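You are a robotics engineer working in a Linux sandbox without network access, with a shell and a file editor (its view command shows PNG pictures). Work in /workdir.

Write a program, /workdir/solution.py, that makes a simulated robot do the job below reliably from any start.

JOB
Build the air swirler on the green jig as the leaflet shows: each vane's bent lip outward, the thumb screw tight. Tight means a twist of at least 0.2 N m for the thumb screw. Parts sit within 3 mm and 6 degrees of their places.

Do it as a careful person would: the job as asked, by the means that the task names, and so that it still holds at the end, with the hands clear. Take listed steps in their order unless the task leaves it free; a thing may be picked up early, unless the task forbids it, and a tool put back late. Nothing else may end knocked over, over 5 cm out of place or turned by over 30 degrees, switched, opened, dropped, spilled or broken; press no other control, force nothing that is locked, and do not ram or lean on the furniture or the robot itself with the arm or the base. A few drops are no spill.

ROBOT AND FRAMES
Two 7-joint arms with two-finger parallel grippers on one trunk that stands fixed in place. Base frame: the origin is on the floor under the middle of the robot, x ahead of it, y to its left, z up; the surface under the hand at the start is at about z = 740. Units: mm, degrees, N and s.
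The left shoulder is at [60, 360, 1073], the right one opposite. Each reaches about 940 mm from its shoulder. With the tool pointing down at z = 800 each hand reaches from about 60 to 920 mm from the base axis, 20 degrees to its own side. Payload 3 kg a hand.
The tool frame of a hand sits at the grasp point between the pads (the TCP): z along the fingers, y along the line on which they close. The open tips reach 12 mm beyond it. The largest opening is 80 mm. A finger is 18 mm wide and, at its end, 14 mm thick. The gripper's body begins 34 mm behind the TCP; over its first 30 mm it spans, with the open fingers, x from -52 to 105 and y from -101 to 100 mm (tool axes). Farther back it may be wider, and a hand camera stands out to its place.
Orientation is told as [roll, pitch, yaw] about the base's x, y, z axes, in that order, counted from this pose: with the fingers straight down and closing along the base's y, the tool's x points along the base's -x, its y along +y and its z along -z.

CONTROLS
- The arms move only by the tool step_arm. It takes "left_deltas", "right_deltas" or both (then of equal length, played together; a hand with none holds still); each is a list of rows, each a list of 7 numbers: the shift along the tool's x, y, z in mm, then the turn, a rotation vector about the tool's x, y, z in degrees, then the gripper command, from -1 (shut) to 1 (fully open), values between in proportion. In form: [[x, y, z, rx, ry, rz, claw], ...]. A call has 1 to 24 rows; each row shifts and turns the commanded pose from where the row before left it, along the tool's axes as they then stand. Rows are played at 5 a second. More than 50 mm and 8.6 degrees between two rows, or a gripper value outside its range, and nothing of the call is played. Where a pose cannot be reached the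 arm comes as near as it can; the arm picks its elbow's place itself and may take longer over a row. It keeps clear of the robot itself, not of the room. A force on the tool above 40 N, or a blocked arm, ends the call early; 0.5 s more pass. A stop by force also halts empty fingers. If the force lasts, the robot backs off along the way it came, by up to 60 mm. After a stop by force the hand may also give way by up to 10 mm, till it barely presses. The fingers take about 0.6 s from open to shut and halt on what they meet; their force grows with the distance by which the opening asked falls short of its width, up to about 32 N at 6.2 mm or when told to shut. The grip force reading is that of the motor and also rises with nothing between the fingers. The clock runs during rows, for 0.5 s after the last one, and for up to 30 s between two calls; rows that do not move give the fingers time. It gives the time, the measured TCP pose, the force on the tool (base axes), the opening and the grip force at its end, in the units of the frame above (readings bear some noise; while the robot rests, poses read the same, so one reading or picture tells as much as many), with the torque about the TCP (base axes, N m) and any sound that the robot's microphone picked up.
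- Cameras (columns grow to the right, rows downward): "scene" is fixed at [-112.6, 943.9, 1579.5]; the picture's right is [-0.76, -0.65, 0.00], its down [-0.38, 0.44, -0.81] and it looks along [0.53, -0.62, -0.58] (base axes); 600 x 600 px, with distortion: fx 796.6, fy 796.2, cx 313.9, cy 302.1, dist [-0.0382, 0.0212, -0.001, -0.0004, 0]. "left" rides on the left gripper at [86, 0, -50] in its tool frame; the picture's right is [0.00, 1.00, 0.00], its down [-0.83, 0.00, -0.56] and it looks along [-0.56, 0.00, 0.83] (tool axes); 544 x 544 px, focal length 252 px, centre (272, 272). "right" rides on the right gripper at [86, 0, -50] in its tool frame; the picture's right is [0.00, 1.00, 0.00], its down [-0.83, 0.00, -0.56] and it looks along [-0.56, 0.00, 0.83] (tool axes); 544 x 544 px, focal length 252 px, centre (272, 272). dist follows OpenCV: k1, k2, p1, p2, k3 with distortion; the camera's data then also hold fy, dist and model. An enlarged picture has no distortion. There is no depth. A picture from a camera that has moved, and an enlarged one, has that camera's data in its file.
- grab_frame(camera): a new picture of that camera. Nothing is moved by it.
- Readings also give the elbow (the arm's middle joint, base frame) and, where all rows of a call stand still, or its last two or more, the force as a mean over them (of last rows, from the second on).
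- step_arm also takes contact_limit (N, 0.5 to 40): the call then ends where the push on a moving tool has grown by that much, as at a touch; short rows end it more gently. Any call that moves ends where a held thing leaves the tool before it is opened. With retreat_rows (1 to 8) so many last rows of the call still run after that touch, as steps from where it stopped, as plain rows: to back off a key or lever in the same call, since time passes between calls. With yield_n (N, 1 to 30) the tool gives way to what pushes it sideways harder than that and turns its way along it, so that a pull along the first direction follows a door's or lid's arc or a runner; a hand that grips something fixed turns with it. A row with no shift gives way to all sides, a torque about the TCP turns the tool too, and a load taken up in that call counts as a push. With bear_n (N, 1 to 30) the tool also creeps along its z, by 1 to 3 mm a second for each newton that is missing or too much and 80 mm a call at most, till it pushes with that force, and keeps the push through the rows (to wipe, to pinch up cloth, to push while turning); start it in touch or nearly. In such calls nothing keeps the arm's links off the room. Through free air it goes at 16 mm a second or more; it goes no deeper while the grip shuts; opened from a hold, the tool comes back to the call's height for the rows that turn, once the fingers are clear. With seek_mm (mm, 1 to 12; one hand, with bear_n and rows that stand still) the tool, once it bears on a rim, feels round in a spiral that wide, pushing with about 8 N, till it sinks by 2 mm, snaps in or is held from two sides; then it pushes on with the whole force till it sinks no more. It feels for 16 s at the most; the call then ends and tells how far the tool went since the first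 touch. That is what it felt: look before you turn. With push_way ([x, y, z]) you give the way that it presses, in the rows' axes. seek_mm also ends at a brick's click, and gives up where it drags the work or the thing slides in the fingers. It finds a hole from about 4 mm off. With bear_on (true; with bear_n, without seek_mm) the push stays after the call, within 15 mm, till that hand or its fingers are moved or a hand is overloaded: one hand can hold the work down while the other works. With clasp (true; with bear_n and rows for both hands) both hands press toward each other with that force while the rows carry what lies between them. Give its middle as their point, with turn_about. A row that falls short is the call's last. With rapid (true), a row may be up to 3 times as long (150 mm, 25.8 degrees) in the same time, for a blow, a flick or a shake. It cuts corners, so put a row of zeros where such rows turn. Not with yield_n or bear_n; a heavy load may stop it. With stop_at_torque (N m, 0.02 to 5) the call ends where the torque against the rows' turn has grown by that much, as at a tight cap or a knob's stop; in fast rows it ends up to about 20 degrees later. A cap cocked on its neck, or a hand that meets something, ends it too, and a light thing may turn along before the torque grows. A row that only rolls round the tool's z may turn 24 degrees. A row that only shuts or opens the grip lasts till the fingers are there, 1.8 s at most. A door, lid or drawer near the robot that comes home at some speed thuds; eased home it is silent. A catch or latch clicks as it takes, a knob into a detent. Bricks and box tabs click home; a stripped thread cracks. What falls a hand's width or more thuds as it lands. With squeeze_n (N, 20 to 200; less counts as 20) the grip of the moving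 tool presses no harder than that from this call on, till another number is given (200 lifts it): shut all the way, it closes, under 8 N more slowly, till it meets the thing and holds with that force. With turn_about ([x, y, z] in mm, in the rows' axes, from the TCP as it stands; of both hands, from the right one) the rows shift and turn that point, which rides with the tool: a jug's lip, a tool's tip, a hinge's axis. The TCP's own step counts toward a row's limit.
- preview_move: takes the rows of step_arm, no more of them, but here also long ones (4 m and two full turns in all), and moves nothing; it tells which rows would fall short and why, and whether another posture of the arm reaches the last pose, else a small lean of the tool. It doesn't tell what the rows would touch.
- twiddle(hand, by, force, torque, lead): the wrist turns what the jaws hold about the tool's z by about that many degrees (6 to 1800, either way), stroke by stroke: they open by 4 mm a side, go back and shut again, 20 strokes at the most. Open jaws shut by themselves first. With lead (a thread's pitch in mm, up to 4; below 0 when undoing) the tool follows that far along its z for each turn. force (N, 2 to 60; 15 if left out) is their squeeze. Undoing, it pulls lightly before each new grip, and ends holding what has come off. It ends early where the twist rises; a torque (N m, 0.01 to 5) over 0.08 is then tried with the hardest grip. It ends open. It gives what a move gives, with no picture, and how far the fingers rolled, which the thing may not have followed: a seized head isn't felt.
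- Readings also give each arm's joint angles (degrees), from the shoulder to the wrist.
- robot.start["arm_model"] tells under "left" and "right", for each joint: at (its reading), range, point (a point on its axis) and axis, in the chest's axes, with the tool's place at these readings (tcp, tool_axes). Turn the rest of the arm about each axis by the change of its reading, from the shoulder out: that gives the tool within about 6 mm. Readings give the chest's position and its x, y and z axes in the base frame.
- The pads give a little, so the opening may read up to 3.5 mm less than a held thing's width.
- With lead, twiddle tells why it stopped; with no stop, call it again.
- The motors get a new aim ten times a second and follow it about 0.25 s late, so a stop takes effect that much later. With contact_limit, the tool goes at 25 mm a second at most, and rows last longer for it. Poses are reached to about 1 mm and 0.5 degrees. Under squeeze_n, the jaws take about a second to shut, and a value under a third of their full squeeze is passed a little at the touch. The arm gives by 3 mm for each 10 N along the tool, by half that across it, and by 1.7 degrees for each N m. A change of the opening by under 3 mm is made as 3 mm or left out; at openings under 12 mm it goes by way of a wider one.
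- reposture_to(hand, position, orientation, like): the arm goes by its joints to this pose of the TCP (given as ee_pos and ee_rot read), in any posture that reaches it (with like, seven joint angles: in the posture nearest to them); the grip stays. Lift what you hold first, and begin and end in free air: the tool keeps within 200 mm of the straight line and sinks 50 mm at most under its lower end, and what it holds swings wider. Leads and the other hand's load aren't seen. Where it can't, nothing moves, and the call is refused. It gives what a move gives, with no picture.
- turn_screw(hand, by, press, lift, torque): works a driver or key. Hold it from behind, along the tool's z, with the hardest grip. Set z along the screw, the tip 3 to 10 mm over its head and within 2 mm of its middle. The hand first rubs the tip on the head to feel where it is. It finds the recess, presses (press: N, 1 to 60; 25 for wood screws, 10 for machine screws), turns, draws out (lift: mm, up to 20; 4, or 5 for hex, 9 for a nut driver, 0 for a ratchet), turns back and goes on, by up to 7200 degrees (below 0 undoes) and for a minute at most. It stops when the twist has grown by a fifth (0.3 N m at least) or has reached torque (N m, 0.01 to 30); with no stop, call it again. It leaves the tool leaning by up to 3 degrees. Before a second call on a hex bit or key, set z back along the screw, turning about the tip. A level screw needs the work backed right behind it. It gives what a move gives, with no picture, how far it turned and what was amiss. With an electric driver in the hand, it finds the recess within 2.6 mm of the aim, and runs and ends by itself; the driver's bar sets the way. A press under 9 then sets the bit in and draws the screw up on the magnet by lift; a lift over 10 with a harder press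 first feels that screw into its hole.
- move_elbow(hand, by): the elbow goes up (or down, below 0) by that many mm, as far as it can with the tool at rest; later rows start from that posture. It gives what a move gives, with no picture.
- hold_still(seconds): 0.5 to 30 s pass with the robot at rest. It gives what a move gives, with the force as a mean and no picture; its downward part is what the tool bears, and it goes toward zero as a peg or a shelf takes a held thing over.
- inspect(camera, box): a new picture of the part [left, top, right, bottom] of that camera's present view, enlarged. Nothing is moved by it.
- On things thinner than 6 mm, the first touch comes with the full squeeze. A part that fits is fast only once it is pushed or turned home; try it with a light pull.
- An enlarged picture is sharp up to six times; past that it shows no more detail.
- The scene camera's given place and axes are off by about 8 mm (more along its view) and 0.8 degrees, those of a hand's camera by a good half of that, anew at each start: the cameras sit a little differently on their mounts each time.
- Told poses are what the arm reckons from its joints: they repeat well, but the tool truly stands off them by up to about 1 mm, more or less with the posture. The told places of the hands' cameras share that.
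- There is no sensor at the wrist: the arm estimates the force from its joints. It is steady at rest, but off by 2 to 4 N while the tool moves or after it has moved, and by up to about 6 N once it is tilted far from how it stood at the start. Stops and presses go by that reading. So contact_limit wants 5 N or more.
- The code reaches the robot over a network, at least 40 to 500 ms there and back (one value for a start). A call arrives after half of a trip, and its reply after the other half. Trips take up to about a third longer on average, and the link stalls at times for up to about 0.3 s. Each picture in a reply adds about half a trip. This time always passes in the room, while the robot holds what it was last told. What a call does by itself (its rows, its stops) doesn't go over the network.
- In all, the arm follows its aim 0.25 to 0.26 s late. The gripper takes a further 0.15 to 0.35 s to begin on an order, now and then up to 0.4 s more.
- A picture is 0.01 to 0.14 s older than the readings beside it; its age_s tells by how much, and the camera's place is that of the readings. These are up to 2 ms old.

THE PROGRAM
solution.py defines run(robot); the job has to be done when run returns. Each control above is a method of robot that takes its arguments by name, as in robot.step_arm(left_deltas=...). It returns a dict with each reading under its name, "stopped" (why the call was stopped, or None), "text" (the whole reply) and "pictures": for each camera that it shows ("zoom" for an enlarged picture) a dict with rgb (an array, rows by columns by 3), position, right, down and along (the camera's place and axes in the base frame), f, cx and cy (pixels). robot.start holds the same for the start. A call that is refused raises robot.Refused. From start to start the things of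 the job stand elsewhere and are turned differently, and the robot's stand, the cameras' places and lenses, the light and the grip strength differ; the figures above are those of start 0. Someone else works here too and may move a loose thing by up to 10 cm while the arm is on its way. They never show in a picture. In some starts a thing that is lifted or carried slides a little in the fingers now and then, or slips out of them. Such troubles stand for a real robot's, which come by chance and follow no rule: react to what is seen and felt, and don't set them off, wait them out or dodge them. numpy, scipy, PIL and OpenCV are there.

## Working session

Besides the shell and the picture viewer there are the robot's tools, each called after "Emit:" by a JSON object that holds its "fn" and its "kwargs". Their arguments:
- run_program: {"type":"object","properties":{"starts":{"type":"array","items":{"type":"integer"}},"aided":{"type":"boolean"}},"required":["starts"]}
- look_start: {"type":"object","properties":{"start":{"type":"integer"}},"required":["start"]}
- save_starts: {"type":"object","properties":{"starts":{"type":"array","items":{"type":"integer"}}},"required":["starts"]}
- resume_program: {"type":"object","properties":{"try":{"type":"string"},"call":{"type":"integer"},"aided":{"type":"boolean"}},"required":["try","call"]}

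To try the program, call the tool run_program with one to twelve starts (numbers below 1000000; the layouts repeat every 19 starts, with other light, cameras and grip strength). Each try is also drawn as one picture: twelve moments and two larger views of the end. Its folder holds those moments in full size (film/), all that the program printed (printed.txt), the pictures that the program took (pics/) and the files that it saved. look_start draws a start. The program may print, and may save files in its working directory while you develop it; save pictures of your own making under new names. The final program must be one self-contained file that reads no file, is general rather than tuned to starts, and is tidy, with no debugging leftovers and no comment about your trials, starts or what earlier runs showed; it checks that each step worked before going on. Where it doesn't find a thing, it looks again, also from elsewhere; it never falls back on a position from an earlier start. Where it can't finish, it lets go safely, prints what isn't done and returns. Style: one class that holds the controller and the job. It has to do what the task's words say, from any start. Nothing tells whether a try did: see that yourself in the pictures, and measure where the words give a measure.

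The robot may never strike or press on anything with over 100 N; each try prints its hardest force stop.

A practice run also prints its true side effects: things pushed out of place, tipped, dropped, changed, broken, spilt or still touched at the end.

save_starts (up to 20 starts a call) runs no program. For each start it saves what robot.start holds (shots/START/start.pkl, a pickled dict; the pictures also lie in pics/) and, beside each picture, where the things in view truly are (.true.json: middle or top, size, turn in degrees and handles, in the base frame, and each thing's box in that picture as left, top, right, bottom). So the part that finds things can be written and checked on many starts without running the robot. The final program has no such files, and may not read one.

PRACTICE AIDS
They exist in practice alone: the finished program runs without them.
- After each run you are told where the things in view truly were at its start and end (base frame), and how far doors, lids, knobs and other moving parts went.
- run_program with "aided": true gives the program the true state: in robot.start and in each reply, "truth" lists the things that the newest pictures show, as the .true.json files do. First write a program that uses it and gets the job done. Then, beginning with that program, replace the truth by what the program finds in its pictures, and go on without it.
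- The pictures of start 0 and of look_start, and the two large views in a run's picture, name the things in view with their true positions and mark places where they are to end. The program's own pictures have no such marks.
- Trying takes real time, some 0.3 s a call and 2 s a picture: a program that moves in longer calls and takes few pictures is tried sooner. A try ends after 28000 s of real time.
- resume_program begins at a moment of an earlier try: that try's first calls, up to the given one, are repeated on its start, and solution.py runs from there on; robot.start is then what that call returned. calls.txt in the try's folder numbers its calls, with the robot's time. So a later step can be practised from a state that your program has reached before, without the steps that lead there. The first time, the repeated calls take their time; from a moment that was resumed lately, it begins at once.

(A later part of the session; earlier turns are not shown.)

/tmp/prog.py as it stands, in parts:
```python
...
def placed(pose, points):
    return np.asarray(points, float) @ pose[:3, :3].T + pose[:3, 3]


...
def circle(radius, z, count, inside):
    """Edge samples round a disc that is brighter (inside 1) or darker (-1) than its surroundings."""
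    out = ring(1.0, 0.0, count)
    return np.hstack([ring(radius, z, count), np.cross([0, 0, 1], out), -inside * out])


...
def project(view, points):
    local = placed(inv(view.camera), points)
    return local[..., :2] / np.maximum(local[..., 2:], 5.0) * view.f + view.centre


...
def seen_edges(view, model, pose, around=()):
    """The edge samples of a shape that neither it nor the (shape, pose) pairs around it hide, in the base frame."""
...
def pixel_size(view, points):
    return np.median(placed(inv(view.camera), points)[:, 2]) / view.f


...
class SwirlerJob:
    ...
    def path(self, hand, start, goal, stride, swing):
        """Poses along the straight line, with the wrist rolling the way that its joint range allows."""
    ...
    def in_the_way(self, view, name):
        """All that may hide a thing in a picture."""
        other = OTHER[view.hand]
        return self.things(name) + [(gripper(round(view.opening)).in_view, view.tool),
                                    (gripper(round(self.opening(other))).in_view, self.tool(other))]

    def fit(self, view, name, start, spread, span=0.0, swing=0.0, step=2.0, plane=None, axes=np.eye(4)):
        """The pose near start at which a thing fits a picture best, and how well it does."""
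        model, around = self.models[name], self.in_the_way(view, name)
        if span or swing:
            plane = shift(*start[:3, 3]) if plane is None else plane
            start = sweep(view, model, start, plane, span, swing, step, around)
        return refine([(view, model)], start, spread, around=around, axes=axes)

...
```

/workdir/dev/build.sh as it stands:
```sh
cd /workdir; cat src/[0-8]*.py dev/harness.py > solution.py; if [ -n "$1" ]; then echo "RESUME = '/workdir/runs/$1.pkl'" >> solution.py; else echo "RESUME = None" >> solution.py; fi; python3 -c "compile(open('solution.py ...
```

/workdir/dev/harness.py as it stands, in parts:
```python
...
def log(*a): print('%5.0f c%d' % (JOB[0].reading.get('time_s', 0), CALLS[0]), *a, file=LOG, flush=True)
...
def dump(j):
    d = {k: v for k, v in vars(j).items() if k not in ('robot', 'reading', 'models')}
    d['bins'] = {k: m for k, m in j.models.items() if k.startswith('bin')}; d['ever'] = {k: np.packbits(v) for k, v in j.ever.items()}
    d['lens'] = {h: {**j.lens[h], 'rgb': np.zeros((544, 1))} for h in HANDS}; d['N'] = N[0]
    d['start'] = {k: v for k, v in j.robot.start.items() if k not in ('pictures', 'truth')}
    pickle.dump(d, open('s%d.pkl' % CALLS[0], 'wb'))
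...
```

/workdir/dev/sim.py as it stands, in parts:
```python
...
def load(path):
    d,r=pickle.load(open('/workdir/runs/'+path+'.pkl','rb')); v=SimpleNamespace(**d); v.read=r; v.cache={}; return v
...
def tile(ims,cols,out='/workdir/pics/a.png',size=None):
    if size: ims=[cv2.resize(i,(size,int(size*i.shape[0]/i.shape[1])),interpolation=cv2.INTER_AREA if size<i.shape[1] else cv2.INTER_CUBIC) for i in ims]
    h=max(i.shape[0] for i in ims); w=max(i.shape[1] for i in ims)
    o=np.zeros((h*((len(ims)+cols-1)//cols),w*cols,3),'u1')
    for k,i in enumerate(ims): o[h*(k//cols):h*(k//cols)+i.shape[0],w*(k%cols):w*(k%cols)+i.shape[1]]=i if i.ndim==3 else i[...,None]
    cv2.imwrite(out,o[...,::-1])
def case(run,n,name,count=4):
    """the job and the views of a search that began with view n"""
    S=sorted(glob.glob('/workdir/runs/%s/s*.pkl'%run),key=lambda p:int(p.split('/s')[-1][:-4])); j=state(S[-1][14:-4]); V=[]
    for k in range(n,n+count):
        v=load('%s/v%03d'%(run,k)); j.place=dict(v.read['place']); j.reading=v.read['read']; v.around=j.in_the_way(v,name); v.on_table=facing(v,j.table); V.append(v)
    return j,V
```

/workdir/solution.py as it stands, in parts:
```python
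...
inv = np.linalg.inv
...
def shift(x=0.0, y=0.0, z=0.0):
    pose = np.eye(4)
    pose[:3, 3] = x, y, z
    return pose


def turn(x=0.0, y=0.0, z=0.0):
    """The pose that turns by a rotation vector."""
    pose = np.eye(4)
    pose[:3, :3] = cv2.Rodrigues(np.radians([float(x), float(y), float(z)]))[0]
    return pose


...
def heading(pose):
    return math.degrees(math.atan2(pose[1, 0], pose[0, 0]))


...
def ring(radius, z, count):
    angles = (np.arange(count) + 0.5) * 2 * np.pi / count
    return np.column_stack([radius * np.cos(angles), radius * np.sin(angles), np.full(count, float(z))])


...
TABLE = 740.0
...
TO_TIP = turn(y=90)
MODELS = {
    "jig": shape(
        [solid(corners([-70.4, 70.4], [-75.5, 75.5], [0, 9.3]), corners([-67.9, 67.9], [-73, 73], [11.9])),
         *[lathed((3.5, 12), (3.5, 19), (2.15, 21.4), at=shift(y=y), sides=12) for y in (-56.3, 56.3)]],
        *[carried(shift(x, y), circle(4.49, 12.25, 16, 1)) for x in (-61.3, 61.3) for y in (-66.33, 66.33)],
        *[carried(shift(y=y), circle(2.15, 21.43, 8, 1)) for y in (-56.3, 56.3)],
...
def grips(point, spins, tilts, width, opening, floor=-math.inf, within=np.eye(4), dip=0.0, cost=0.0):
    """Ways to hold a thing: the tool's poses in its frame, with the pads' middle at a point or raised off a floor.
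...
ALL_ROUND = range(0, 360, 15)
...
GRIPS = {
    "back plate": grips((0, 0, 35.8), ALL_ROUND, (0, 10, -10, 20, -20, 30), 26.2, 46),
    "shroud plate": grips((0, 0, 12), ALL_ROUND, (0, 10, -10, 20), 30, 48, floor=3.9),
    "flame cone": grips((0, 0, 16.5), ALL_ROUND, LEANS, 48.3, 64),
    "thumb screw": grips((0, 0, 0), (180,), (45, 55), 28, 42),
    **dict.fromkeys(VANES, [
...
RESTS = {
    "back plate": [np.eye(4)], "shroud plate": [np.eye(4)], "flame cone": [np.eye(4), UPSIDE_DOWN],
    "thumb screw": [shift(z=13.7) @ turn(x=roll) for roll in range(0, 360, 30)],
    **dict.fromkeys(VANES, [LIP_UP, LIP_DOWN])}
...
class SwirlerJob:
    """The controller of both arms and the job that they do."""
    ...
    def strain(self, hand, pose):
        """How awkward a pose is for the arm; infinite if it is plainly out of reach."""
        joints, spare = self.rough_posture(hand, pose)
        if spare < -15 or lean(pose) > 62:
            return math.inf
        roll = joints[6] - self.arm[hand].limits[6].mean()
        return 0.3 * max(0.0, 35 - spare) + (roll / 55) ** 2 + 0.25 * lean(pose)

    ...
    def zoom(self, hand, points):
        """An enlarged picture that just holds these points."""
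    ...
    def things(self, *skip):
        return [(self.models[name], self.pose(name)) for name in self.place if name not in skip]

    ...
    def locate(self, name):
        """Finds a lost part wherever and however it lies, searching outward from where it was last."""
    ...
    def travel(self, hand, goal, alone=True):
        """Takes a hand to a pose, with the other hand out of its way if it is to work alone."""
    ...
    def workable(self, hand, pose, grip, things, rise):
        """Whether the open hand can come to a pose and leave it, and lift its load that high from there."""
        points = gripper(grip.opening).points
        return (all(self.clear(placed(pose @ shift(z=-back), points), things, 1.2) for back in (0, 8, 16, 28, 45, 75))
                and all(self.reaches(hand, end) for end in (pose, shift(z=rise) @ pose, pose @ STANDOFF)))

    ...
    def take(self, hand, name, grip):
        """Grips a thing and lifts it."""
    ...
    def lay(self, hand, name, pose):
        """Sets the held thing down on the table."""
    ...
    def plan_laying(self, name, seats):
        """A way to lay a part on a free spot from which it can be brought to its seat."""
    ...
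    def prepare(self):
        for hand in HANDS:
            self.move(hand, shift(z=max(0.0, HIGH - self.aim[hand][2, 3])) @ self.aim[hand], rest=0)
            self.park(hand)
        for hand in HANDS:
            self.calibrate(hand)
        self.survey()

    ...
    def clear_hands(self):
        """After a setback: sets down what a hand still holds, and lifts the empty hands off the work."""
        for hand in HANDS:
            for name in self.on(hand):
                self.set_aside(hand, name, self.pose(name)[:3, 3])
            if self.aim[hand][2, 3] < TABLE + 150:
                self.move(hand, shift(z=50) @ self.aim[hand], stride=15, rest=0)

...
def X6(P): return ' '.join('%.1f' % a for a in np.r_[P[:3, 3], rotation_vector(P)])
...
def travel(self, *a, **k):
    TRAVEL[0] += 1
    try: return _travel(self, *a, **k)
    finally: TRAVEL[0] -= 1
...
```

```bash
cd /workdir/runs; ls 035_start160/pics | grep png | head -14 | tr '\n' ' '; cat /workdir/src/05_shapes.py
```

```text
000_left.png 000_right.png 000_scene.png 009_zoom.png 011_zoom.png 012_zoom.png 017_zoom.png 020_zoom.png 021_zoom.png 025_left.png 026_zoom.png 027_zoom.png 028_zoom.png 030_zoom.png 

# -------------------------------------------------------------------- shapes
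# An edge sample is a row of: point, direction along the edge, direction toward its brighter side (zero: either).

def line(start, end, count, brighter=(0, 0, 0)):
    start, end = np.array(start, float), np.array(end, float)
    points = start + (end - start) * ((np.arange(count) + 0.5) / count)[:, None]
    return np.hstack([points, np.tile([*unit(end - start), *brighter], (count, 1))])


def ring(radius, z, count):
    angles = (np.arange(count) + 0.5) * 2 * np.pi / count
    return np.column_stack([radius * np.cos(angles), radius * np.sin(angles), np.full(count, float(z))])


def circle(radius, z, count, inside):
    """Edge samples round a disc that is brighter (inside 1) or darker (-1) than its surroundings."""
    out = ring(1.0, 0.0, count)
    return np.hstack([ring(radius, z, count), np.cross([0, 0, 1], out), -inside * out])


def oblong(length, width, z, counts, inside):
    x, y = length / 2, width / 2
    return np.vstack([line([0.4 - x, side * y, z], [x - 0.4, side * y, z], counts[0], [0, -side * inside, 0])
                      for side in (-1, 1)]
                     + [line([side * x, 0.6 - y, z], [side * x, y - 0.6, z], counts[1], [-side * inside, 0, 0])
                        for side in (-1, 1)])


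def carried(pose, edges):
    return np.hstack([placed(pose, edges[:, :3]), edges[:, 3:6] @ pose[:3, :3].T, edges[:, 6:] @ pose[:3, :3].T])


def sixfold(*edges):
    return np.vstack([carried(turn(z=60 * k), np.vstack(edges)) for k in range(6)])


def corners(xs, ys, zs):
    return np.stack(np.meshgrid(xs, ys, zs, indexing="ij"), -1).reshape(-1, 3).astype(float)


def solid(*points):
    """The convex hull of points: its planes, and its edges with the two faces that meet there."""
    hull = ConvexHull(np.vstack(points))
    ends, faces = [], []
    for i, j in np.ndindex(hull.neighbors.shape):
        k = hull.neighbors[i, j]
        if i < k and hull.equations[i, :3] @ hull.equations[k, :3] < 0.9999:
            ends.append(hull.points[np.delete(hull.simplices[i], j)])
            faces.append(hull.equations[[i, k]])
    return SimpleNamespace(planes=np.unique(hull.equations.round(4), axis=0), ends=np.array(ends),
                           faces=np.array(faces), points=hull.points[hull.vertices],
                           triangles=hull.points[hull.simplices], normals=hull.equations[:, :3])


def lathed(*profile, at=np.eye(4), sides=36):
    return solid(*[placed(at, ring(radius, z, sides)) for radius, z in profile])


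def distance(part, points):
    """About how far points lie outside a solid."""
    return (points @ part.planes[:, :3].T + part.planes[:, 3]).max(1)


def along_edges(ends, spacing):
    """Points spaced along straight edges, and the edges' directions there."""
    ways = ends[:, 1] - ends[:, 0]
    counts = np.maximum(1, np.round(norm(ways, axis=1) / spacing)).astype(int)
    index = np.repeat(np.arange(len(counts)), counts)
    shares = (np.arange(len(index)) - np.repeat(np.cumsum(counts) - counts, counts) + 0.5) / counts[index]
    return ends[index, 0] + ways[index] * shares[:, None], unit(ways[index])


def skin(solids, spacing):
    """Points spread over the surfaces of solids."""
    found = []
    for part in solids:
        grid = corners(*[np.linspace(low, high, math.ceil((high - low) / spacing) + 1)
                         for low, high in zip(part.points.min(0), part.points.max(0))])
        depth = distance(part, grid)
        found += [part.points, grid[(depth < 0.02) & (depth > -0.6 * spacing)]]
        if len(part.ends) < 40:
            found.append(along_edges(part.ends, spacing)[0])
    return np.vstack(found)


def facets(solids, count):
    """Points spread evenly over the free surface of solids, and their normals, each as long as its share of area."""
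    triangles = np.vstack([part.triangles for part in solids])
    normals = np.vstack([part.normals for part in solids])
    areas = np.cumsum(norm(np.cross(triangles[:, 1] - triangles[:, 0], triangles[:, 2] - triangles[:, 0]), axis=1)) / 2
    shares = (np.arange(count) + 0.5) / count * areas[-1]
    index = np.searchsorted(areas, shares)
    before = np.r_[0, areas][index]
    far, side = np.sqrt((shares - before) / (areas[index] - before)), np.arange(count) * 0.618034 % 1
    points = np.einsum("nk,nkd->nd", np.column_stack([1 - far, far * side, far * (1 - side)]), triangles[index])
    free = np.all([distance(part, points + 0.2 * normals[index]) > 0 for part in solids], axis=0)
    return points[free], normals[index][free] * areas[-1] / count


def creases(solids, spacing):
    """Edge samples along the edges of solids, except where they join."""
    found = []
    for part in solids:
        points, along = along_edges(part.ends, spacing)
        free = np.all([distance(other, points) > 0.25 for other in solids if other is not part], axis=0)
        found.append(np.hstack([points, along, 0 * along])[free])
    return np.vstack(found)


def shape(solids, *marks, tint="light", outline=None, axis=None, grain=6.0):
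    """A thing's solids and the edges that show on it.

    Its outline counts too if that is told as brighter (1) or either (0); a round thing has an axis.
    """
    points = skin(solids, grain)
    middle = (points.min(0) + points.max(0)) / 2
    return SimpleNamespace(solids=solids, marks=np.vstack([np.zeros((0, 9)), *marks]), tint=tint, outline=outline,
                           axis=axis, points=points, middle=middle, radius=norm(points - middle, axis=1).max())


def crosses(solids, starts, ends, slack=0.0):
    """Which of the straight lines pass through one of the solids, grown by slack."""
    hit = np.zeros(len(starts), bool)
    for part in solids:
        depth = starts @ part.planes[:, :3].T + part.planes[:, 3] - slack
        rate = (ends - starts) @ part.planes[:, :3].T
        share = -depth / np.where(np.abs(rate) < 1e-9, 1e-9, rate)
        enter = np.where(rate < -1e-9, share, 0).max(1)
        leave = np.where(rate >= -1e-9, share, 1).min(1)
        hit |= np.maximum(enter, 0) < np.minimum(leave, 1)
    return hit


def outline_edges(model, eye):
    """Edge samples along the outline of a shape as it is seen from a point."""
    found = []
    for part in model.solids:
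        front = part.faces[..., :3] @ eye + part.faces[..., 3] > 0
        points, along = along_edges(part.ends[front[:, 0] != front[:, 1]], 1.5)
        out = unit(np.cross(along, points - eye))
        out *= np.sign(np.sum(out * (points - part.points.mean(0)), axis=1))[:, None]
        free = ~crosses(model.solids, eye + 3 * (points + 0.5 * out - eye), eye)
        found.append(np.hstack([points, along, -model.outline * out])[free])
    return np.vstack(found)
```

```bash
cd /workdir/dev; cat > s1.py <<'EOF'
from sim import *
def hovers():
    out=[]
    for f in sorted(glob.glob('/workdir/runs/0[23]*/log.txt')):
        run=f.split('/')[-2]
        if run<'023': continue
        L=open(f).read().split('\n'); p=False
        for i,l in enumerate(L):
            if re.search(r'> seat \w+ thumb screw',l): p=True; seen=set()
            if '< seat' in l or '! seat' in l or '< lower True' in l or '< bring' in l: p=False
            m=re.search(r'fit v(\d+) thumb screw',l)
            if p and m and m[1] not in seen:
                seen.add(m[1]); rest=L[i:i+40]; k=next((n for n,x in enumerate(rest) if '< lower' in x or '! lower' in x),0)
                out.append((run,int(m[1]),'seek' if any('sank' in x or 'felt' in x for x in rest[:k]) else 'free', rest[k].split('lower')[-1][:6], len(seen)))
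    return out
def setup(run,n):
    j,V=case(run,n,'thumb screw',1); v=V[0]
    return j,v
if __name__=='__main__':
    H=hovers(); print(len(H))
    import os
    H=[h for h in H if os.path.exists('/workdir/runs/%s/v%03d.pkl'%h[:2])]; print(len(H)); pickle.dump(H,open('hov.pkl','wb'))
    for h in H: print(h, end=' ')
EOF
python3 s1.py
```

```text
46
46
('024_start58', 66, 'free', ' True ', 1) ('024_start64', 160, 'free', ' True ', 1) ('025_start68', 63, 'seek', ' True ', 1) ('025_start69', 101, 'free', ' True ', 1) ('025_start72', 87, 'free', ' True ', 1) ('025_start74', 131, 'seek', ' True ', 1) ('025_start82', 77, 'seek', ' True ', 1) ('026_start76', 135, 'seek', ' False', 1) ('026_start76', 136, 'free', ' True ', 2) ('026_start78', 127, 'seek', ' True ', 1) ('026_start81', 116, 'free', ' True ', 1) ('026_start84', 131, 'free', ' True ', 1) ('026_start86', 88, 'free', ' True ', 1) ('026_start90', 74, 'free', ' True ', 1) ('026_start92', 91, 'free', ' True ', 1) ('026_start94', 128, 'free', ' True ', 1) ('026_start98', 74, 'free', ' True ', 1) ('026_start99', 186, 'free', ' True ', 1) ('028_start77', 90, 'free', ' True ', 1) ('029_start100', 66, 'free', ' True ', 1) ('029_start101', 68, 'free', ' True ', 1) ('029_start102', 99, 'free', ' True ', 1) ('029_start103', 54, 'free', ' True ', 1) ('029_start104', 63, 'free', ' True ', 1) ('029_start105', 65, 'free', ' True ', 1) ('029_start106', 67, 'seek', ' True ', 1) ('029_start107', 56, 'free', ' True ', 1) ('029_start108', 53, 'free', ' True ', 1) ('029_start109', 61, 'free', ' True ', 1) ('029_start110', 55, 'free', ' True ', 1) ('029_start111', 93, 'free', ' True ', 1) ('031_start112', 94, 'free', ' True ', 1) ('031_start113', 127, 'free', ' True ', 1) ('031_start114', 103, 'free', ' True ', 1) ('031_start115', 106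, 'seek', ' True ', 1) ('031_start116', 149, 'seek', ' True ', 1) ('031_start117', 72, 'free', ' True ', 1) ('031_start118', 77, 'free', ' True ', 1) ('031_start119', 121, 'free', ' True ', 1) ('031_start120', 170, 'free', ' True ', 1) ('031_start121', 65, 'free', ' True ', 1) ('031_start122', 70, 'free', ' True ', 1) ('031_start123', 93, 'free', ' True ', 1) ('033_start137', 58, 'seek', ' False', 1) ('033_start137', 59, 'free', ' True ', 2) ('033_start141', 54, 'free', ' True ', 1) 
```

```bash
cd /workdir/dev; cat > s2.py <<'EOF'
from s1 import *
H=pickle.load(open('hov.pkl','rb'))
N='thumb screw'; ims=[]
for run,n,*_ in [H[i] for i in (2,7,9,20,34,43)]:
    j,v=setup(run,n); start=j.pose(N)
    pose,q=j.fit(v,N,start,[2]*6)
    c=project(v,placed(start,[[15,0,0]]))[0]; s=int(30/pixel_size(v,start[None,:3,3])); k=560/(2*s)
    M=np.array([[k,0,-(c[0]-s)*k],[0,k,-(c[1]-s)*k]]); im=cv2.warpAffine(v.rgb,M,(560,560),flags=cv2.INTER_CUBIC)
    for P,col in ((start,(255,0,255)),(pose,(0,255,0))):
        for p in project(v,seen_edges(v,j.models[N],P,j.in_the_way(v,N))[:,:3]):
            p=M@np.r_[p,1]; cv2.circle(im,tuple(np.round(p*16).astype(int).tolist()),20,col,-1,cv2.LINE_AA,4)
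    cv2.putText(im,'%s %.2f'%(run,q),(5,20),0,.6,(0,0,255),2); ims.append(im)
tile(ims,3)
EOF
python3 s2.py
```

```text
(no output)
```

View /workdir/pics/a.png

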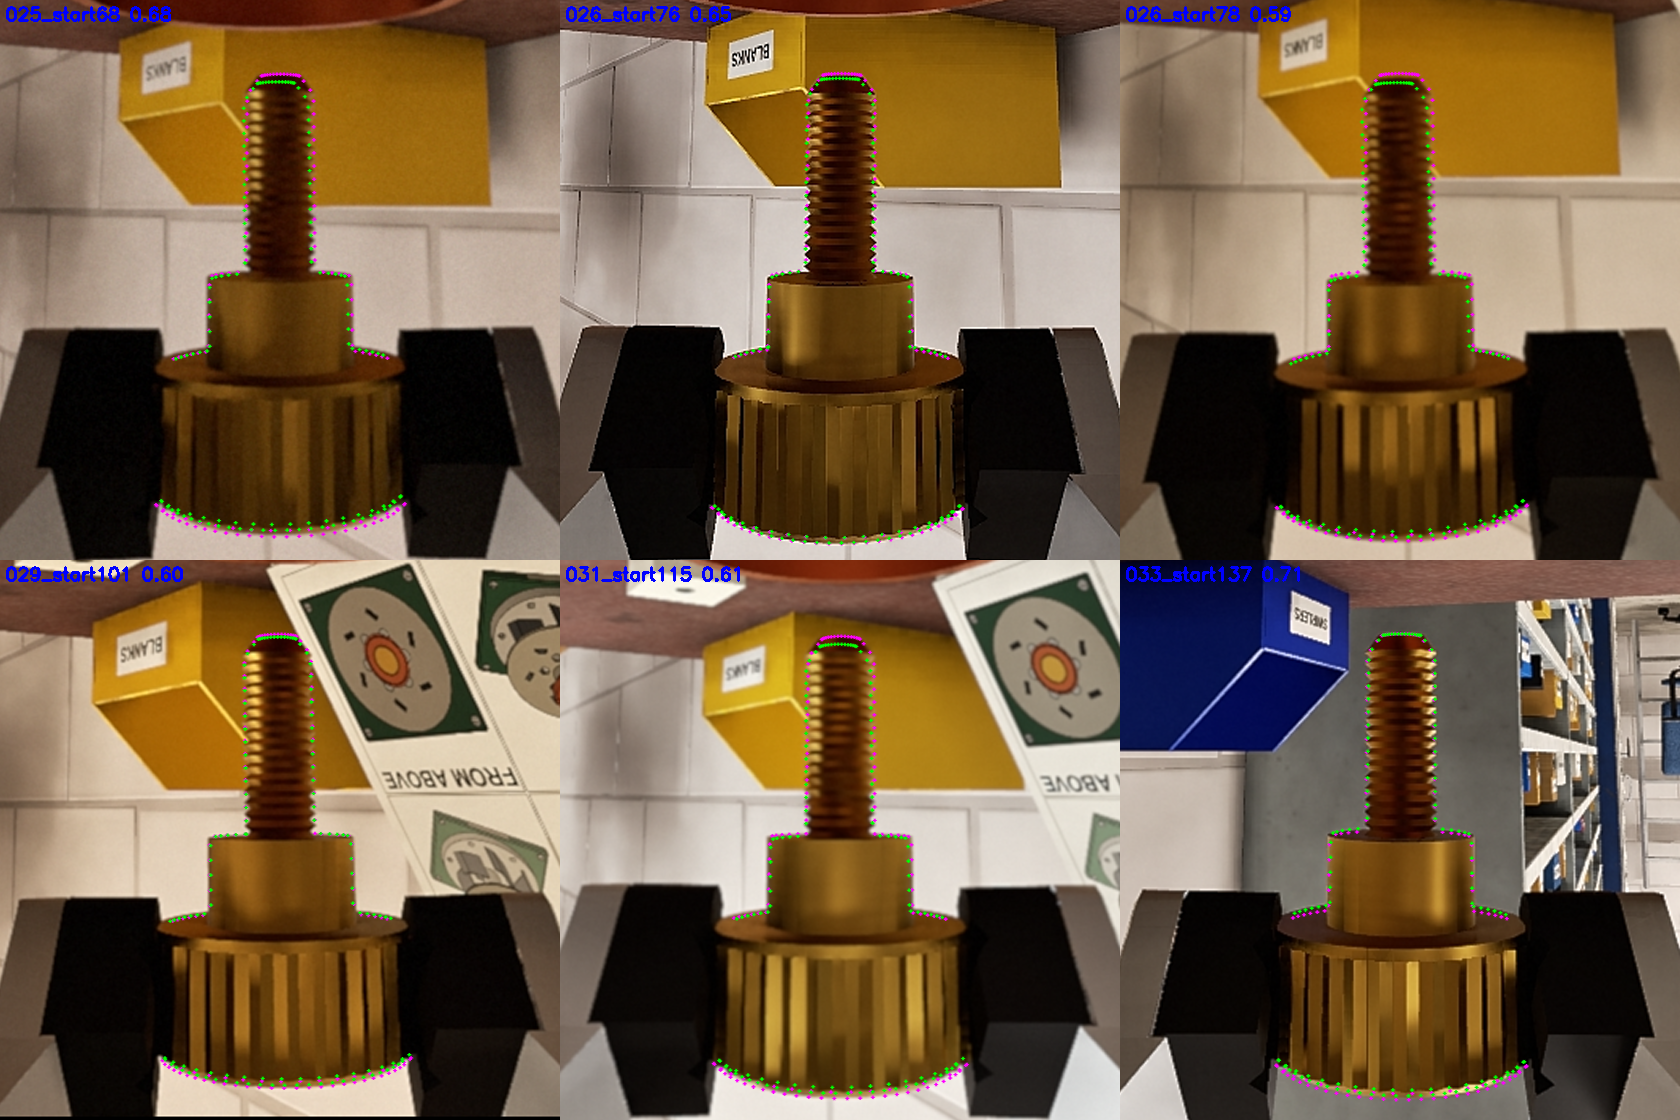

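```bash
cd /workdir; cat > dev/pivots.py <<'EOF'

def run(robot):
    j = JOB[0] = SwirlerJob(robot); name = 'thumb screw'
    RNG[0] = rng = np.random.default_rng(int(abs(j.reading['left_ee_pos'][0] * 1000)))
    j.prepare()
    seats = [('jig', shift(z=135) @ turn(z=spin) @ TO_TIP) for spin in ALL_ROUND]
    done = 0; tilts = [45, 38, 31, 24, 15, 3, 55, 45, 28]
    for k in range(22):
        if done == len(tilts) or j.reading['time_s'] > 1000: break
        try:
            j.clear_hands(); dump(j)
            if name in j.lost: j.locate(name); continue
            plan = j.plan(name, GRIPS[name][:1], seats)
            if not plan:
                hand, grip, _, pose = j.plan_laying(name, seats); j.take(hand, name, grip); j.lay(hand, name, pose); continue
            hand, nominal, base, rel = plan
            off = (rng.uniform(-4, 2), 0, rng.uniform(-1, 5)) if done in (2, 4, 7, 8) else (0, 0, 0)
            grip = grips(off, (180,), (tilts[done] + rng.uniform(-2, 2) * (done > 0),), 28, 42)[0]; done += 1
            if not j.workable(hand, j.pose(name) @ grip.pose, grip, j.things(), 30): continue
            j.take(hand, name, grip); back = shift(*j.pose(name)[:2, 3], TABLE) @ turn(z=heading(j.pose(name))) @ RESTS[name][0]
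            if done % 2 == 0:
                others = [r for b, r in seats if j.strain(hand, j.pose(b) @ r @ nominal.pose) < 14 and j.workable(hand, j.pose(b) @ r @ nominal.pose, nominal, j.things(name), 10)]
                rel = others[rng.integers(len(others))] if others else rel
            at = j.pose(base) @ rel
            j.travel(hand, at @ nominal.pose)
            v = j.zoom(hand, np.vstack([placed(at, MODELS[name].points), placed(j.pose('jig'), ring(28, 73, 12))]) + 0)
            log('HOVER', v.n, X6(inv(nominal.pose)), [t for t in j.reading.get('truth', []) if 'screw' in str(t.get('name'))], X6(j.pose(name)))
            j.lay(hand, name, back)
        except Exception as e: log('ERR', traceback.format_exc())
    j.clear_hands()
EOF
sh dev/build.sh; cat dev/pivots.py >> solution.py; python3 -c "compile(open('solution.py').read(),'s','exec')"
```

```text
(no output)
```

Emit:
{"fn": "run_program", "kwargs": {"starts": [152,153,155,156,158,161,162,163], "aided": true}}

```text
start 152: the program ran to its end; ended at 410 s after 213 calls; force stops 0; side effects: none; picture: runs/039_start152/film.png
truly, at the start (base frame, mm): back plate middle [502.0, 135.0, 773.0], turned 143.0 degrees; swirl vane middle [482.0, -109.0, 769.0], turned 25.0 degrees; swirl vane middle [497.0, -141.0, 769.0], turned 25.0 degrees; swirl vane middle [513.0, -174.0, 769.0], turned 25.0 degrees; swirl vane middle [528.0, -206.0, 769.0], turned 25.0 degrees; swirl vane middle [543.0, -239.0, 769.0], turned 25.0 degrees; swirl vane middle [559.0, -271.0, 769.0], turned 25.0 degrees; shroud plate middle [577.0, 441.0, 747.0], turned 116.0 degrees; flame cone middle [773.0, -108.0, 750.0], turned -2.0 degrees; thumb screw middle [793.0, 106.0, 754.0], turned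 -111.0 degrees; vane comb middle [518.0, -194.0, 745.0], turned -65.0 degrees; screw block middle [720.0, -250.0, 754.0], turned -90.0 degrees; swirler leaflet middle [941.0, 87.0, 873.0], turned -86.0 degrees
truly, at the end (base frame, mm): back plate middle [502.0, 135.0, 773.0], turned 143.0 degrees; swirl vane middle [482.0, -109.0, 769.0], turned 25.0 degrees; swirl vane middle [497.0, -141.0, 769.0], turned 25.0 degrees; swirl vane middle [513.0, -174.0, 769.0], turned 25.0 degrees; swirl vane middle [528.0, -206.0, 769.0], turned 25.0 degrees; swirl vane middle [543.0, -239.0, 769.0], turned 25.0 degrees; swirl vane middle [559.0, -271.0, 769.0], turned 25.0 degrees; shroud plate middle [577.0, 441.0, 747.0], turned 116.0 degrees; flame cone middle [773.0, -108.0, 750.0], turned -2.0 degrees; thumb screw middle [490.0, 5.0, 753.0], turned 90.0 degrees; vane comb middle [518.0, -194.0, 745.0], turned -65.0 degrees; screw block middle [720.0, -250.0, 754.0], turned -90.0 degrees; parts bin middle [940.0, 490.0, 800.0], turned -87.0 degrees; swirler leaflet middle [941.0, 87.0, 873.0], turned -86.0 degrees

start 153: the program ran to its end; ended at 302 s after 158 calls; force stops 0; side effects: none; picture: runs/039_start153/film.png
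truly, at the start (base frame, mm): back plate middle [687.0, 299.0, 773.0], turned -76.0 degrees; swirl vane middle [548.0, -4.0, 769.0], turned -36.0 degrees; swirl vane middle [527.0, -33.0, 769.0], turned -36.0 degrees; swirl vane middle [506.0, -62.0, 769.0], turned -36.0 degrees; swirl vane middle [485.0, -91.0, 769.0], turned -36.0 degrees; swirl vane middle [464.0, -121.0, 769.0], turned -36.0 degrees; swirl vane middle [443.0, -150.0, 769.0], turned -36.0 degrees; shroud plate middle [702.0, 492.0, 747.0], turned -121.0 degrees; flame cone middle [761.0, -222.0, 750.0], turned 28.0 degrees; thumb screw middle [676.0, -84.0, 754.0], turned -96.0 degrees; screw block middle [720.0, -150.0, 754.0], turned -90.0 degrees; vane comb middle [491.0, -77.0, 745.0], turned -126.0 degrees
truly, at the end (base frame, mm): back plate middle [687.0, 299.0, 773.0], turned -76.0 degrees; swirl vane middle [548.0, -4.0, 769.0], turned -36.0 degrees; swirl vane middle [527.0, -33.0, 769.0], turned -36.0 degrees; swirl vane middle [506.0, -62.0, 769.0], turned -36.0 degrees; swirl vane middle [485.0, -91.0, 769.0], turned -36.0 degrees; swirl vane middle [464.0, -121.0, 769.0], turned -36.0 degrees; swirl vane middle [443.0, -150.0, 769.0], turned -36.0 degrees; shroud plate middle [702.0, 492.0, 747.0], turned -121.0 degrees; flame cone middle [761.0, -222.0, 750.0], turned 28.0 degrees; thumb screw middle [767.0, 70.0, 750.0], turned 97.0 degrees; screw block middle [720.0, -150.0, 754.0], turned -90.0 degrees; vane comb middle [491.0, -77.0, 745.0], turned -126.0 degrees; swirler leaflet middle [957.0, 64.0, 873.0], turned -89.0 degrees; parts bin middle [940.0, -350.0, 800.0], turned -94.0 degrees

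start 155: the program ran to its end; ended at 360 s after 209 calls; force stops 0; side effects: none; picture: runs/039_start155/film.png
truly, at the start (base frame, mm): back plate middle [744.0, 212.0, 773.0], turned -78.0 degrees; swirl vane middle [653.0, -132.0, 769.0], turned 16.0 degrees; swirl vane middle [663.0, -167.0, 769.0], turned 16.0 degrees; swirl vane middle [673.0, -202.0, 769.0], turned 16.0 degrees; swirl vane middle [683.0, -236.0, 769.0], turned 16.0 degrees; swirl vane middle [693.0, -271.0, 769.0], turned 16.0 degrees; swirl vane middle [703.0, -305.0, 769.0], turned 16.0 degrees; shroud plate middle [781.0, 438.0, 747.0], turned 48.0 degrees; flame cone middle [610.0, 64.0, 750.0], turned 116.0 degrees; thumb screw middle [676.0, -56.0, 754.0], turned 92.0 degrees; vane comb middle [675.0, -223.0, 745.0], turned -74.0 degrees; screw block middle [820.0, -250.0, 754.0], turned -90.0 degrees
truly, at the end (base frame, mm): back plate middle [744.0, 212.0, 773.0], turned -78.0 degrees; swirl vane middle [653.0, -132.0, 769.0], turned 16.0 degrees; swirl vane middle [663.0, -167.0, 769.0], turned 16.0 degrees; swirl vane middle [673.0, -202.0, 769.0], turned 16.0 degrees; swirl vane middle [683.0, -236.0, 769.0], turned 16.0 degrees; swirl vane middle [693.0, -271.0, 769.0], turned 16.0 degrees; swirl vane middle [703.0, -305.0, 769.0], turned 16.0 degrees; shroud plate middle [781.0, 438.0, 747.0], turned 48.0 degrees; flame cone middle [610.0, 64.0, 750.0], turned 116.0 degrees; thumb screw middle [575.0, -39.0, 754.0], turned -46.0 degrees; vane comb middle [675.0, -223.0, 745.0], turned -74.0 degrees; screw block middle [820.0, -250.0, 754.0], turned -90.0 degrees; parts bin middle [1040.0, -450.0, 800.0], turned -94.0 degrees

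start 156: the program ran to its end; ended at 470 s after 228 calls; force stops 0; side effects: none; picture: runs/039_start156/film.png
truly, at the start (base frame, mm): back plate middle [594.0, 153.0, 773.0], turned 92.0 degrees; swirl vane middle [725.0, -65.0, 769.0], turned -8.0 degrees; swirl vane middle [720.0, -100.0, 769.0], turned -8.0 degrees; swirl vane middle [715.0, -136.0, 769.0], turned -8.0 degrees; swirl vane middle [710.0, -171.0, 769.0], turned -8.0 degrees; swirl vane middle [705.0, -207.0, 769.0], turned -8.0 degrees; swirl vane middle [699.0, -243.0, 769.0], turned -8.0 degrees; shroud plate middle [829.0, 415.0, 747.0], turned -124.0 degrees; flame cone middle [833.0, 243.0, 750.0], turned -128.0 degrees; thumb screw middle [910.0, -128.0, 754.0], turned -30.0 degrees; vane comb middle [708.0, -156.0, 745.0], turned -98.0 degrees; screw block middle [870.0, -200.0, 754.0], turned -90.0 degrees
truly, at the end (base frame, mm): back plate middle [594.0, 153.0, 773.0], turned 92.0 degrees; swirl vane middle [725.0, -65.0, 769.0], turned -8.0 degrees; swirl vane middle [720.0, -100.0, 769.0], turned -8.0 degrees; swirl vane middle [715.0, -136.0, 769.0], turned -8.0 degrees; swirl vane middle [710.0, -171.0, 769.0], turned -8.0 degrees; swirl vane middle [705.0, -207.0, 769.0], turned -8.0 degrees; swirl vane middle [699.0, -243.0, 769.0], turned -8.0 degrees; shroud plate middle [829.0, 415.0, 747.0], turned -124.0 degrees; flame cone middle [833.0, 243.0, 750.0], turned -128.0 degrees; thumb screw middle [574.0, 37.0, 754.0], turned -45.0 degrees; vane comb middle [708.0, -156.0, 745.0], turned -98.0 degrees; screw block middle [870.0, -200.0, 754.0], turned -90.0 degrees

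start 158: the program ran to its end; ended at 432 s after 228 calls; force stops 1, the hardest at 40 N; side effects: none; picture: runs/039_start158/film.png
truly, at the start (base frame, mm): back plate middle [534.0, 48.0, 773.0], turned -143.0 degrees; swirl vane middle [685.0, -115.0, 769.0], turned -27.0 degrees; swirl vane middle [669.0, -147.0, 769.0], turned -27.0 degrees; swirl vane middle [653.0, -179.0, 769.0], turned -27.0 degrees; swirl vane middle [637.0, -211.0, 769.0], turned -27.0 degrees; swirl vane middle [621.0, -243.0, 769.0], turned -27.0 degrees; swirl vane middle [604.0, -275.0, 769.0], turned -27.0 degrees; shroud plate middle [671.0, 411.0, 747.0], turned -9.0 degrees; flame cone middle [872.0, -24.0, 750.0], turned -9.0 degrees; thumb screw middle [860.0, -127.0, 754.0], turned -177.0 degrees; vane comb middle [640.0, -196.0, 745.0], turned -117.0 degrees; screw block middle [820.0, -200.0, 754.0], turned -90.0 degrees
truly, at the end (base frame, mm): back plate middle [534.0, 48.0, 773.0], turned -143.0 degrees; swirl vane middle [685.0, -115.0, 769.0], turned -27.0 degrees; swirl vane middle [669.0, -147.0, 769.0], turned -27.0 degrees; swirl vane middle [653.0, -179.0, 769.0], turned -27.0 degrees; swirl vane middle [637.0, -211.0, 769.0], turned -27.0 degrees; swirl vane middle [621.0, -243.0, 769.0], turned -27.0 degrees; swirl vane middle [604.0, -275.0, 769.0], turned -27.0 degrees; shroud plate middle [671.0, 411.0, 747.0], turned -9.0 degrees; flame cone middle [872.0, -24.0, 750.0], turned -9.0 degrees; thumb screw middle [569.0, -99.0, 754.0], turned -89.0 degrees; vane comb middle [640.0, -196.0, 745.0], turned -117.0 degrees; screw block middle [820.0, -200.0, 754.0], turned -90.0 degrees; parts bin middle [1040.0, -400.0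, 800.0], turned -94.0 degrees

start 161: the program ran to its end; ended at 121 s after 76 calls; force stops 0; side effects: none; picture: runs/039_start161/film.png
truly, at the start (base frame, mm): back plate middle [565.0, 100.0, 773.0], turned -61.0 degrees; swirl vane middle [737.0, -101.0, 769.0], turned 3.0 degrees; swirl vane middle [738.0, -137.0, 769.0], turned 3.0 degrees; swirl vane middle [740.0, -173.0, 769.0], turned 3.0 degrees; swirl vane middle [742.0, -209.0, 769.0], turned 3.0 degrees; swirl vane middle [743.0, -245.0, 769.0], turned 3.0 degrees; swirl vane middle [745.0, -281.0, 769.0], turned 3.0 degrees; shroud plate middle [738.0, 308.0, 747.0], turned 99.0 degrees; flame cone middle [586.0, -310.0, 750.0], turned 74.0 degrees; thumb screw middle [660.0, -370.0, 754.0], turned -25.0 degrees; vane comb middle [737.0, -194.0, 745.0], turned -87.0 degrees; screw block middle [820.0, -250.0, 754.0], turned -90.0 degrees; swirler leaflet middle [1001.0, 34.0, 873.0], turned -98.0 degrees
truly, at the end (base frame, mm): back plate middle [565.0, 100.0, 773.0], turned -61.0 degrees; swirl vane middle [737.0, -101.0, 769.0], turned 3.0 degrees; swirl vane middle [738.0, -137.0, 769.0], turned 3.0 degrees; swirl vane middle [740.0, -173.0, 769.0], turned 3.0 degrees; swirl vane middle [742.0, -209.0, 769.0], turned 3.0 degrees; swirl vane middle [743.0, -245.0, 769.0], turned 3.0 degrees; swirl vane middle [745.0, -281.0, 769.0], turned 3.0 degrees; shroud plate middle [738.0, 308.0, 747.0], turned 99.0 degrees; flame cone middle [586.0, -310.0, 750.0], turned 74.0 degrees; thumb screw middle [596.0, -118.0, 750.0], turned -22.0 degrees; vane comb middle [737.0, -194.0, 745.0], turned -87.0 degrees; screw block middle [820.0, -250.0, 754.0],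 turned -90.0 degrees

start 162: the program ran to its end; ended at 384 s after 218 calls; force stops 0; side effects: none; picture: runs/039_start162/film.png
truly, at the start (base frame, mm): back plate middle [538.0, 142.0, 773.0], turned 86.0 degrees; swirl vane middle [626.0, -111.0, 769.0], turned 7.0 degrees; swirl vane middle [630.0, -147.0, 769.0], turned 7.0 degrees; swirl vane middle [634.0, -182.0, 769.0], turned 7.0 degrees; swirl vane middle [638.0, -218.0, 769.0], turned 7.0 degrees; swirl vane middle [643.0, -254.0, 769.0], turned 7.0 degrees; swirl vane middle [647.0, -290.0, 769.0], turned 7.0 degrees; shroud plate middle [633.0, 385.0, 747.0], turned 23.0 degrees; flame cone middle [571.0, -6.0, 750.0], turned -75.0 degrees; thumb screw middle [696.0, -403.0, 754.0], turned 147.0 degrees; vane comb middle [633.0, -203.0, 745.0], turned -83.0 degrees; screw block middle [770.0, -250.0, 754.0], turned -90.0 degrees
truly, at the end (base frame, mm): back plate middle [538.0, 142.0, 773.0], turned 86.0 degrees; swirl vane middle [626.0, -111.0, 769.0], turned 7.0 degrees; swirl vane middle [630.0, -147.0, 769.0], turned 7.0 degrees; swirl vane middle [634.0, -182.0, 769.0], turned 7.0 degrees; swirl vane middle [638.0, -218.0, 769.0], turned 7.0 degrees; swirl vane middle [643.0, -254.0, 769.0], turned 7.0 degrees; swirl vane middle [647.0, -290.0, 769.0], turned 7.0 degrees; shroud plate middle [633.0, 385.0, 747.0], turned 23.0 degrees; flame cone middle [571.0, -6.0, 750.0], turned -75.0 degrees; thumb screw middle [534.0, -164.0, 754.0], turned -91.0 degrees; vane comb middle [633.0, -203.0, 745.0], turned -83.0 degrees; screw block middle [770.0, -250.0, 754.0], turned -90.0 degrees; parts bin middle [990.0, -450.0, 800.0], turned -94.0 degrees

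start 163: the program ran to its end; ended at 368 s after 215 calls; force stops 0; side effects: none; picture: runs/039_start163/film.png
truly, at the start (base frame, mm): back plate middle [531.0, 173.0, 773.0], turned -122.0 degrees; swirl vane middle [638.0, -142.0, 769.0], turned -7.0 degrees; swirl vane middle [634.0, -177.0, 769.0], turned -7.0 degrees; swirl vane middle [629.0, -213.0, 769.0], turned -7.0 degrees; swirl vane middle [625.0, -249.0, 769.0], turned -7.0 degrees; swirl vane middle [621.0, -285.0, 769.0], turned -7.0 degrees; swirl vane middle [617.0, -320.0, 769.0], turned -7.0 degrees; shroud plate middle [503.0, 416.0, 747.0], turned -177.0 degrees; flame cone middle [886.0, -250.0, 750.0], turned 16.0 degrees; thumb screw middle [548.0, -89.0, 754.0], turned -172.0 degrees; vane comb middle [623.0, -233.0, 745.0], turned -97.0 degrees; swirler leaflet middle [924.0, 82.0, 873.0], turned -81.0 degrees; screw block middle [720.0, -250.0, 754.0], turned -90.0 degrees
truly, at the end (base frame, mm): back plate middle [531.0, 173.0, 773.0], turned -122.0 degrees; swirl vane middle [638.0, -142.0, 769.0], turned -7.0 degrees; swirl vane middle [634.0, -177.0, 769.0], turned -7.0 degrees; swirl vane middle [629.0, -213.0, 769.0], turned -7.0 degrees; swirl vane middle [625.0, -249.0, 769.0], turned -7.0 degrees; swirl vane middle [621.0, -285.0, 769.0], turned -7.0 degrees; swirl vane middle [617.0, -320.0, 769.0], turned -7.0 degrees; shroud plate middle [503.0, 416.0, 747.0], turned -177.0 degrees; flame cone middle [886.0, -250.0, 750.0], turned 16.0 degrees; thumb screw middle [509.0, -31.0, 754.0], turned -45.0 degrees; vane comb middle [623.0, -233.0, 745.0], turned -97.0 degrees; screw block middle [720.0, -250.0, 754.0], turned -90.0 degrees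; parts bin middle [940.0, -450.0, 800.0], turned -94.0 degrees
```

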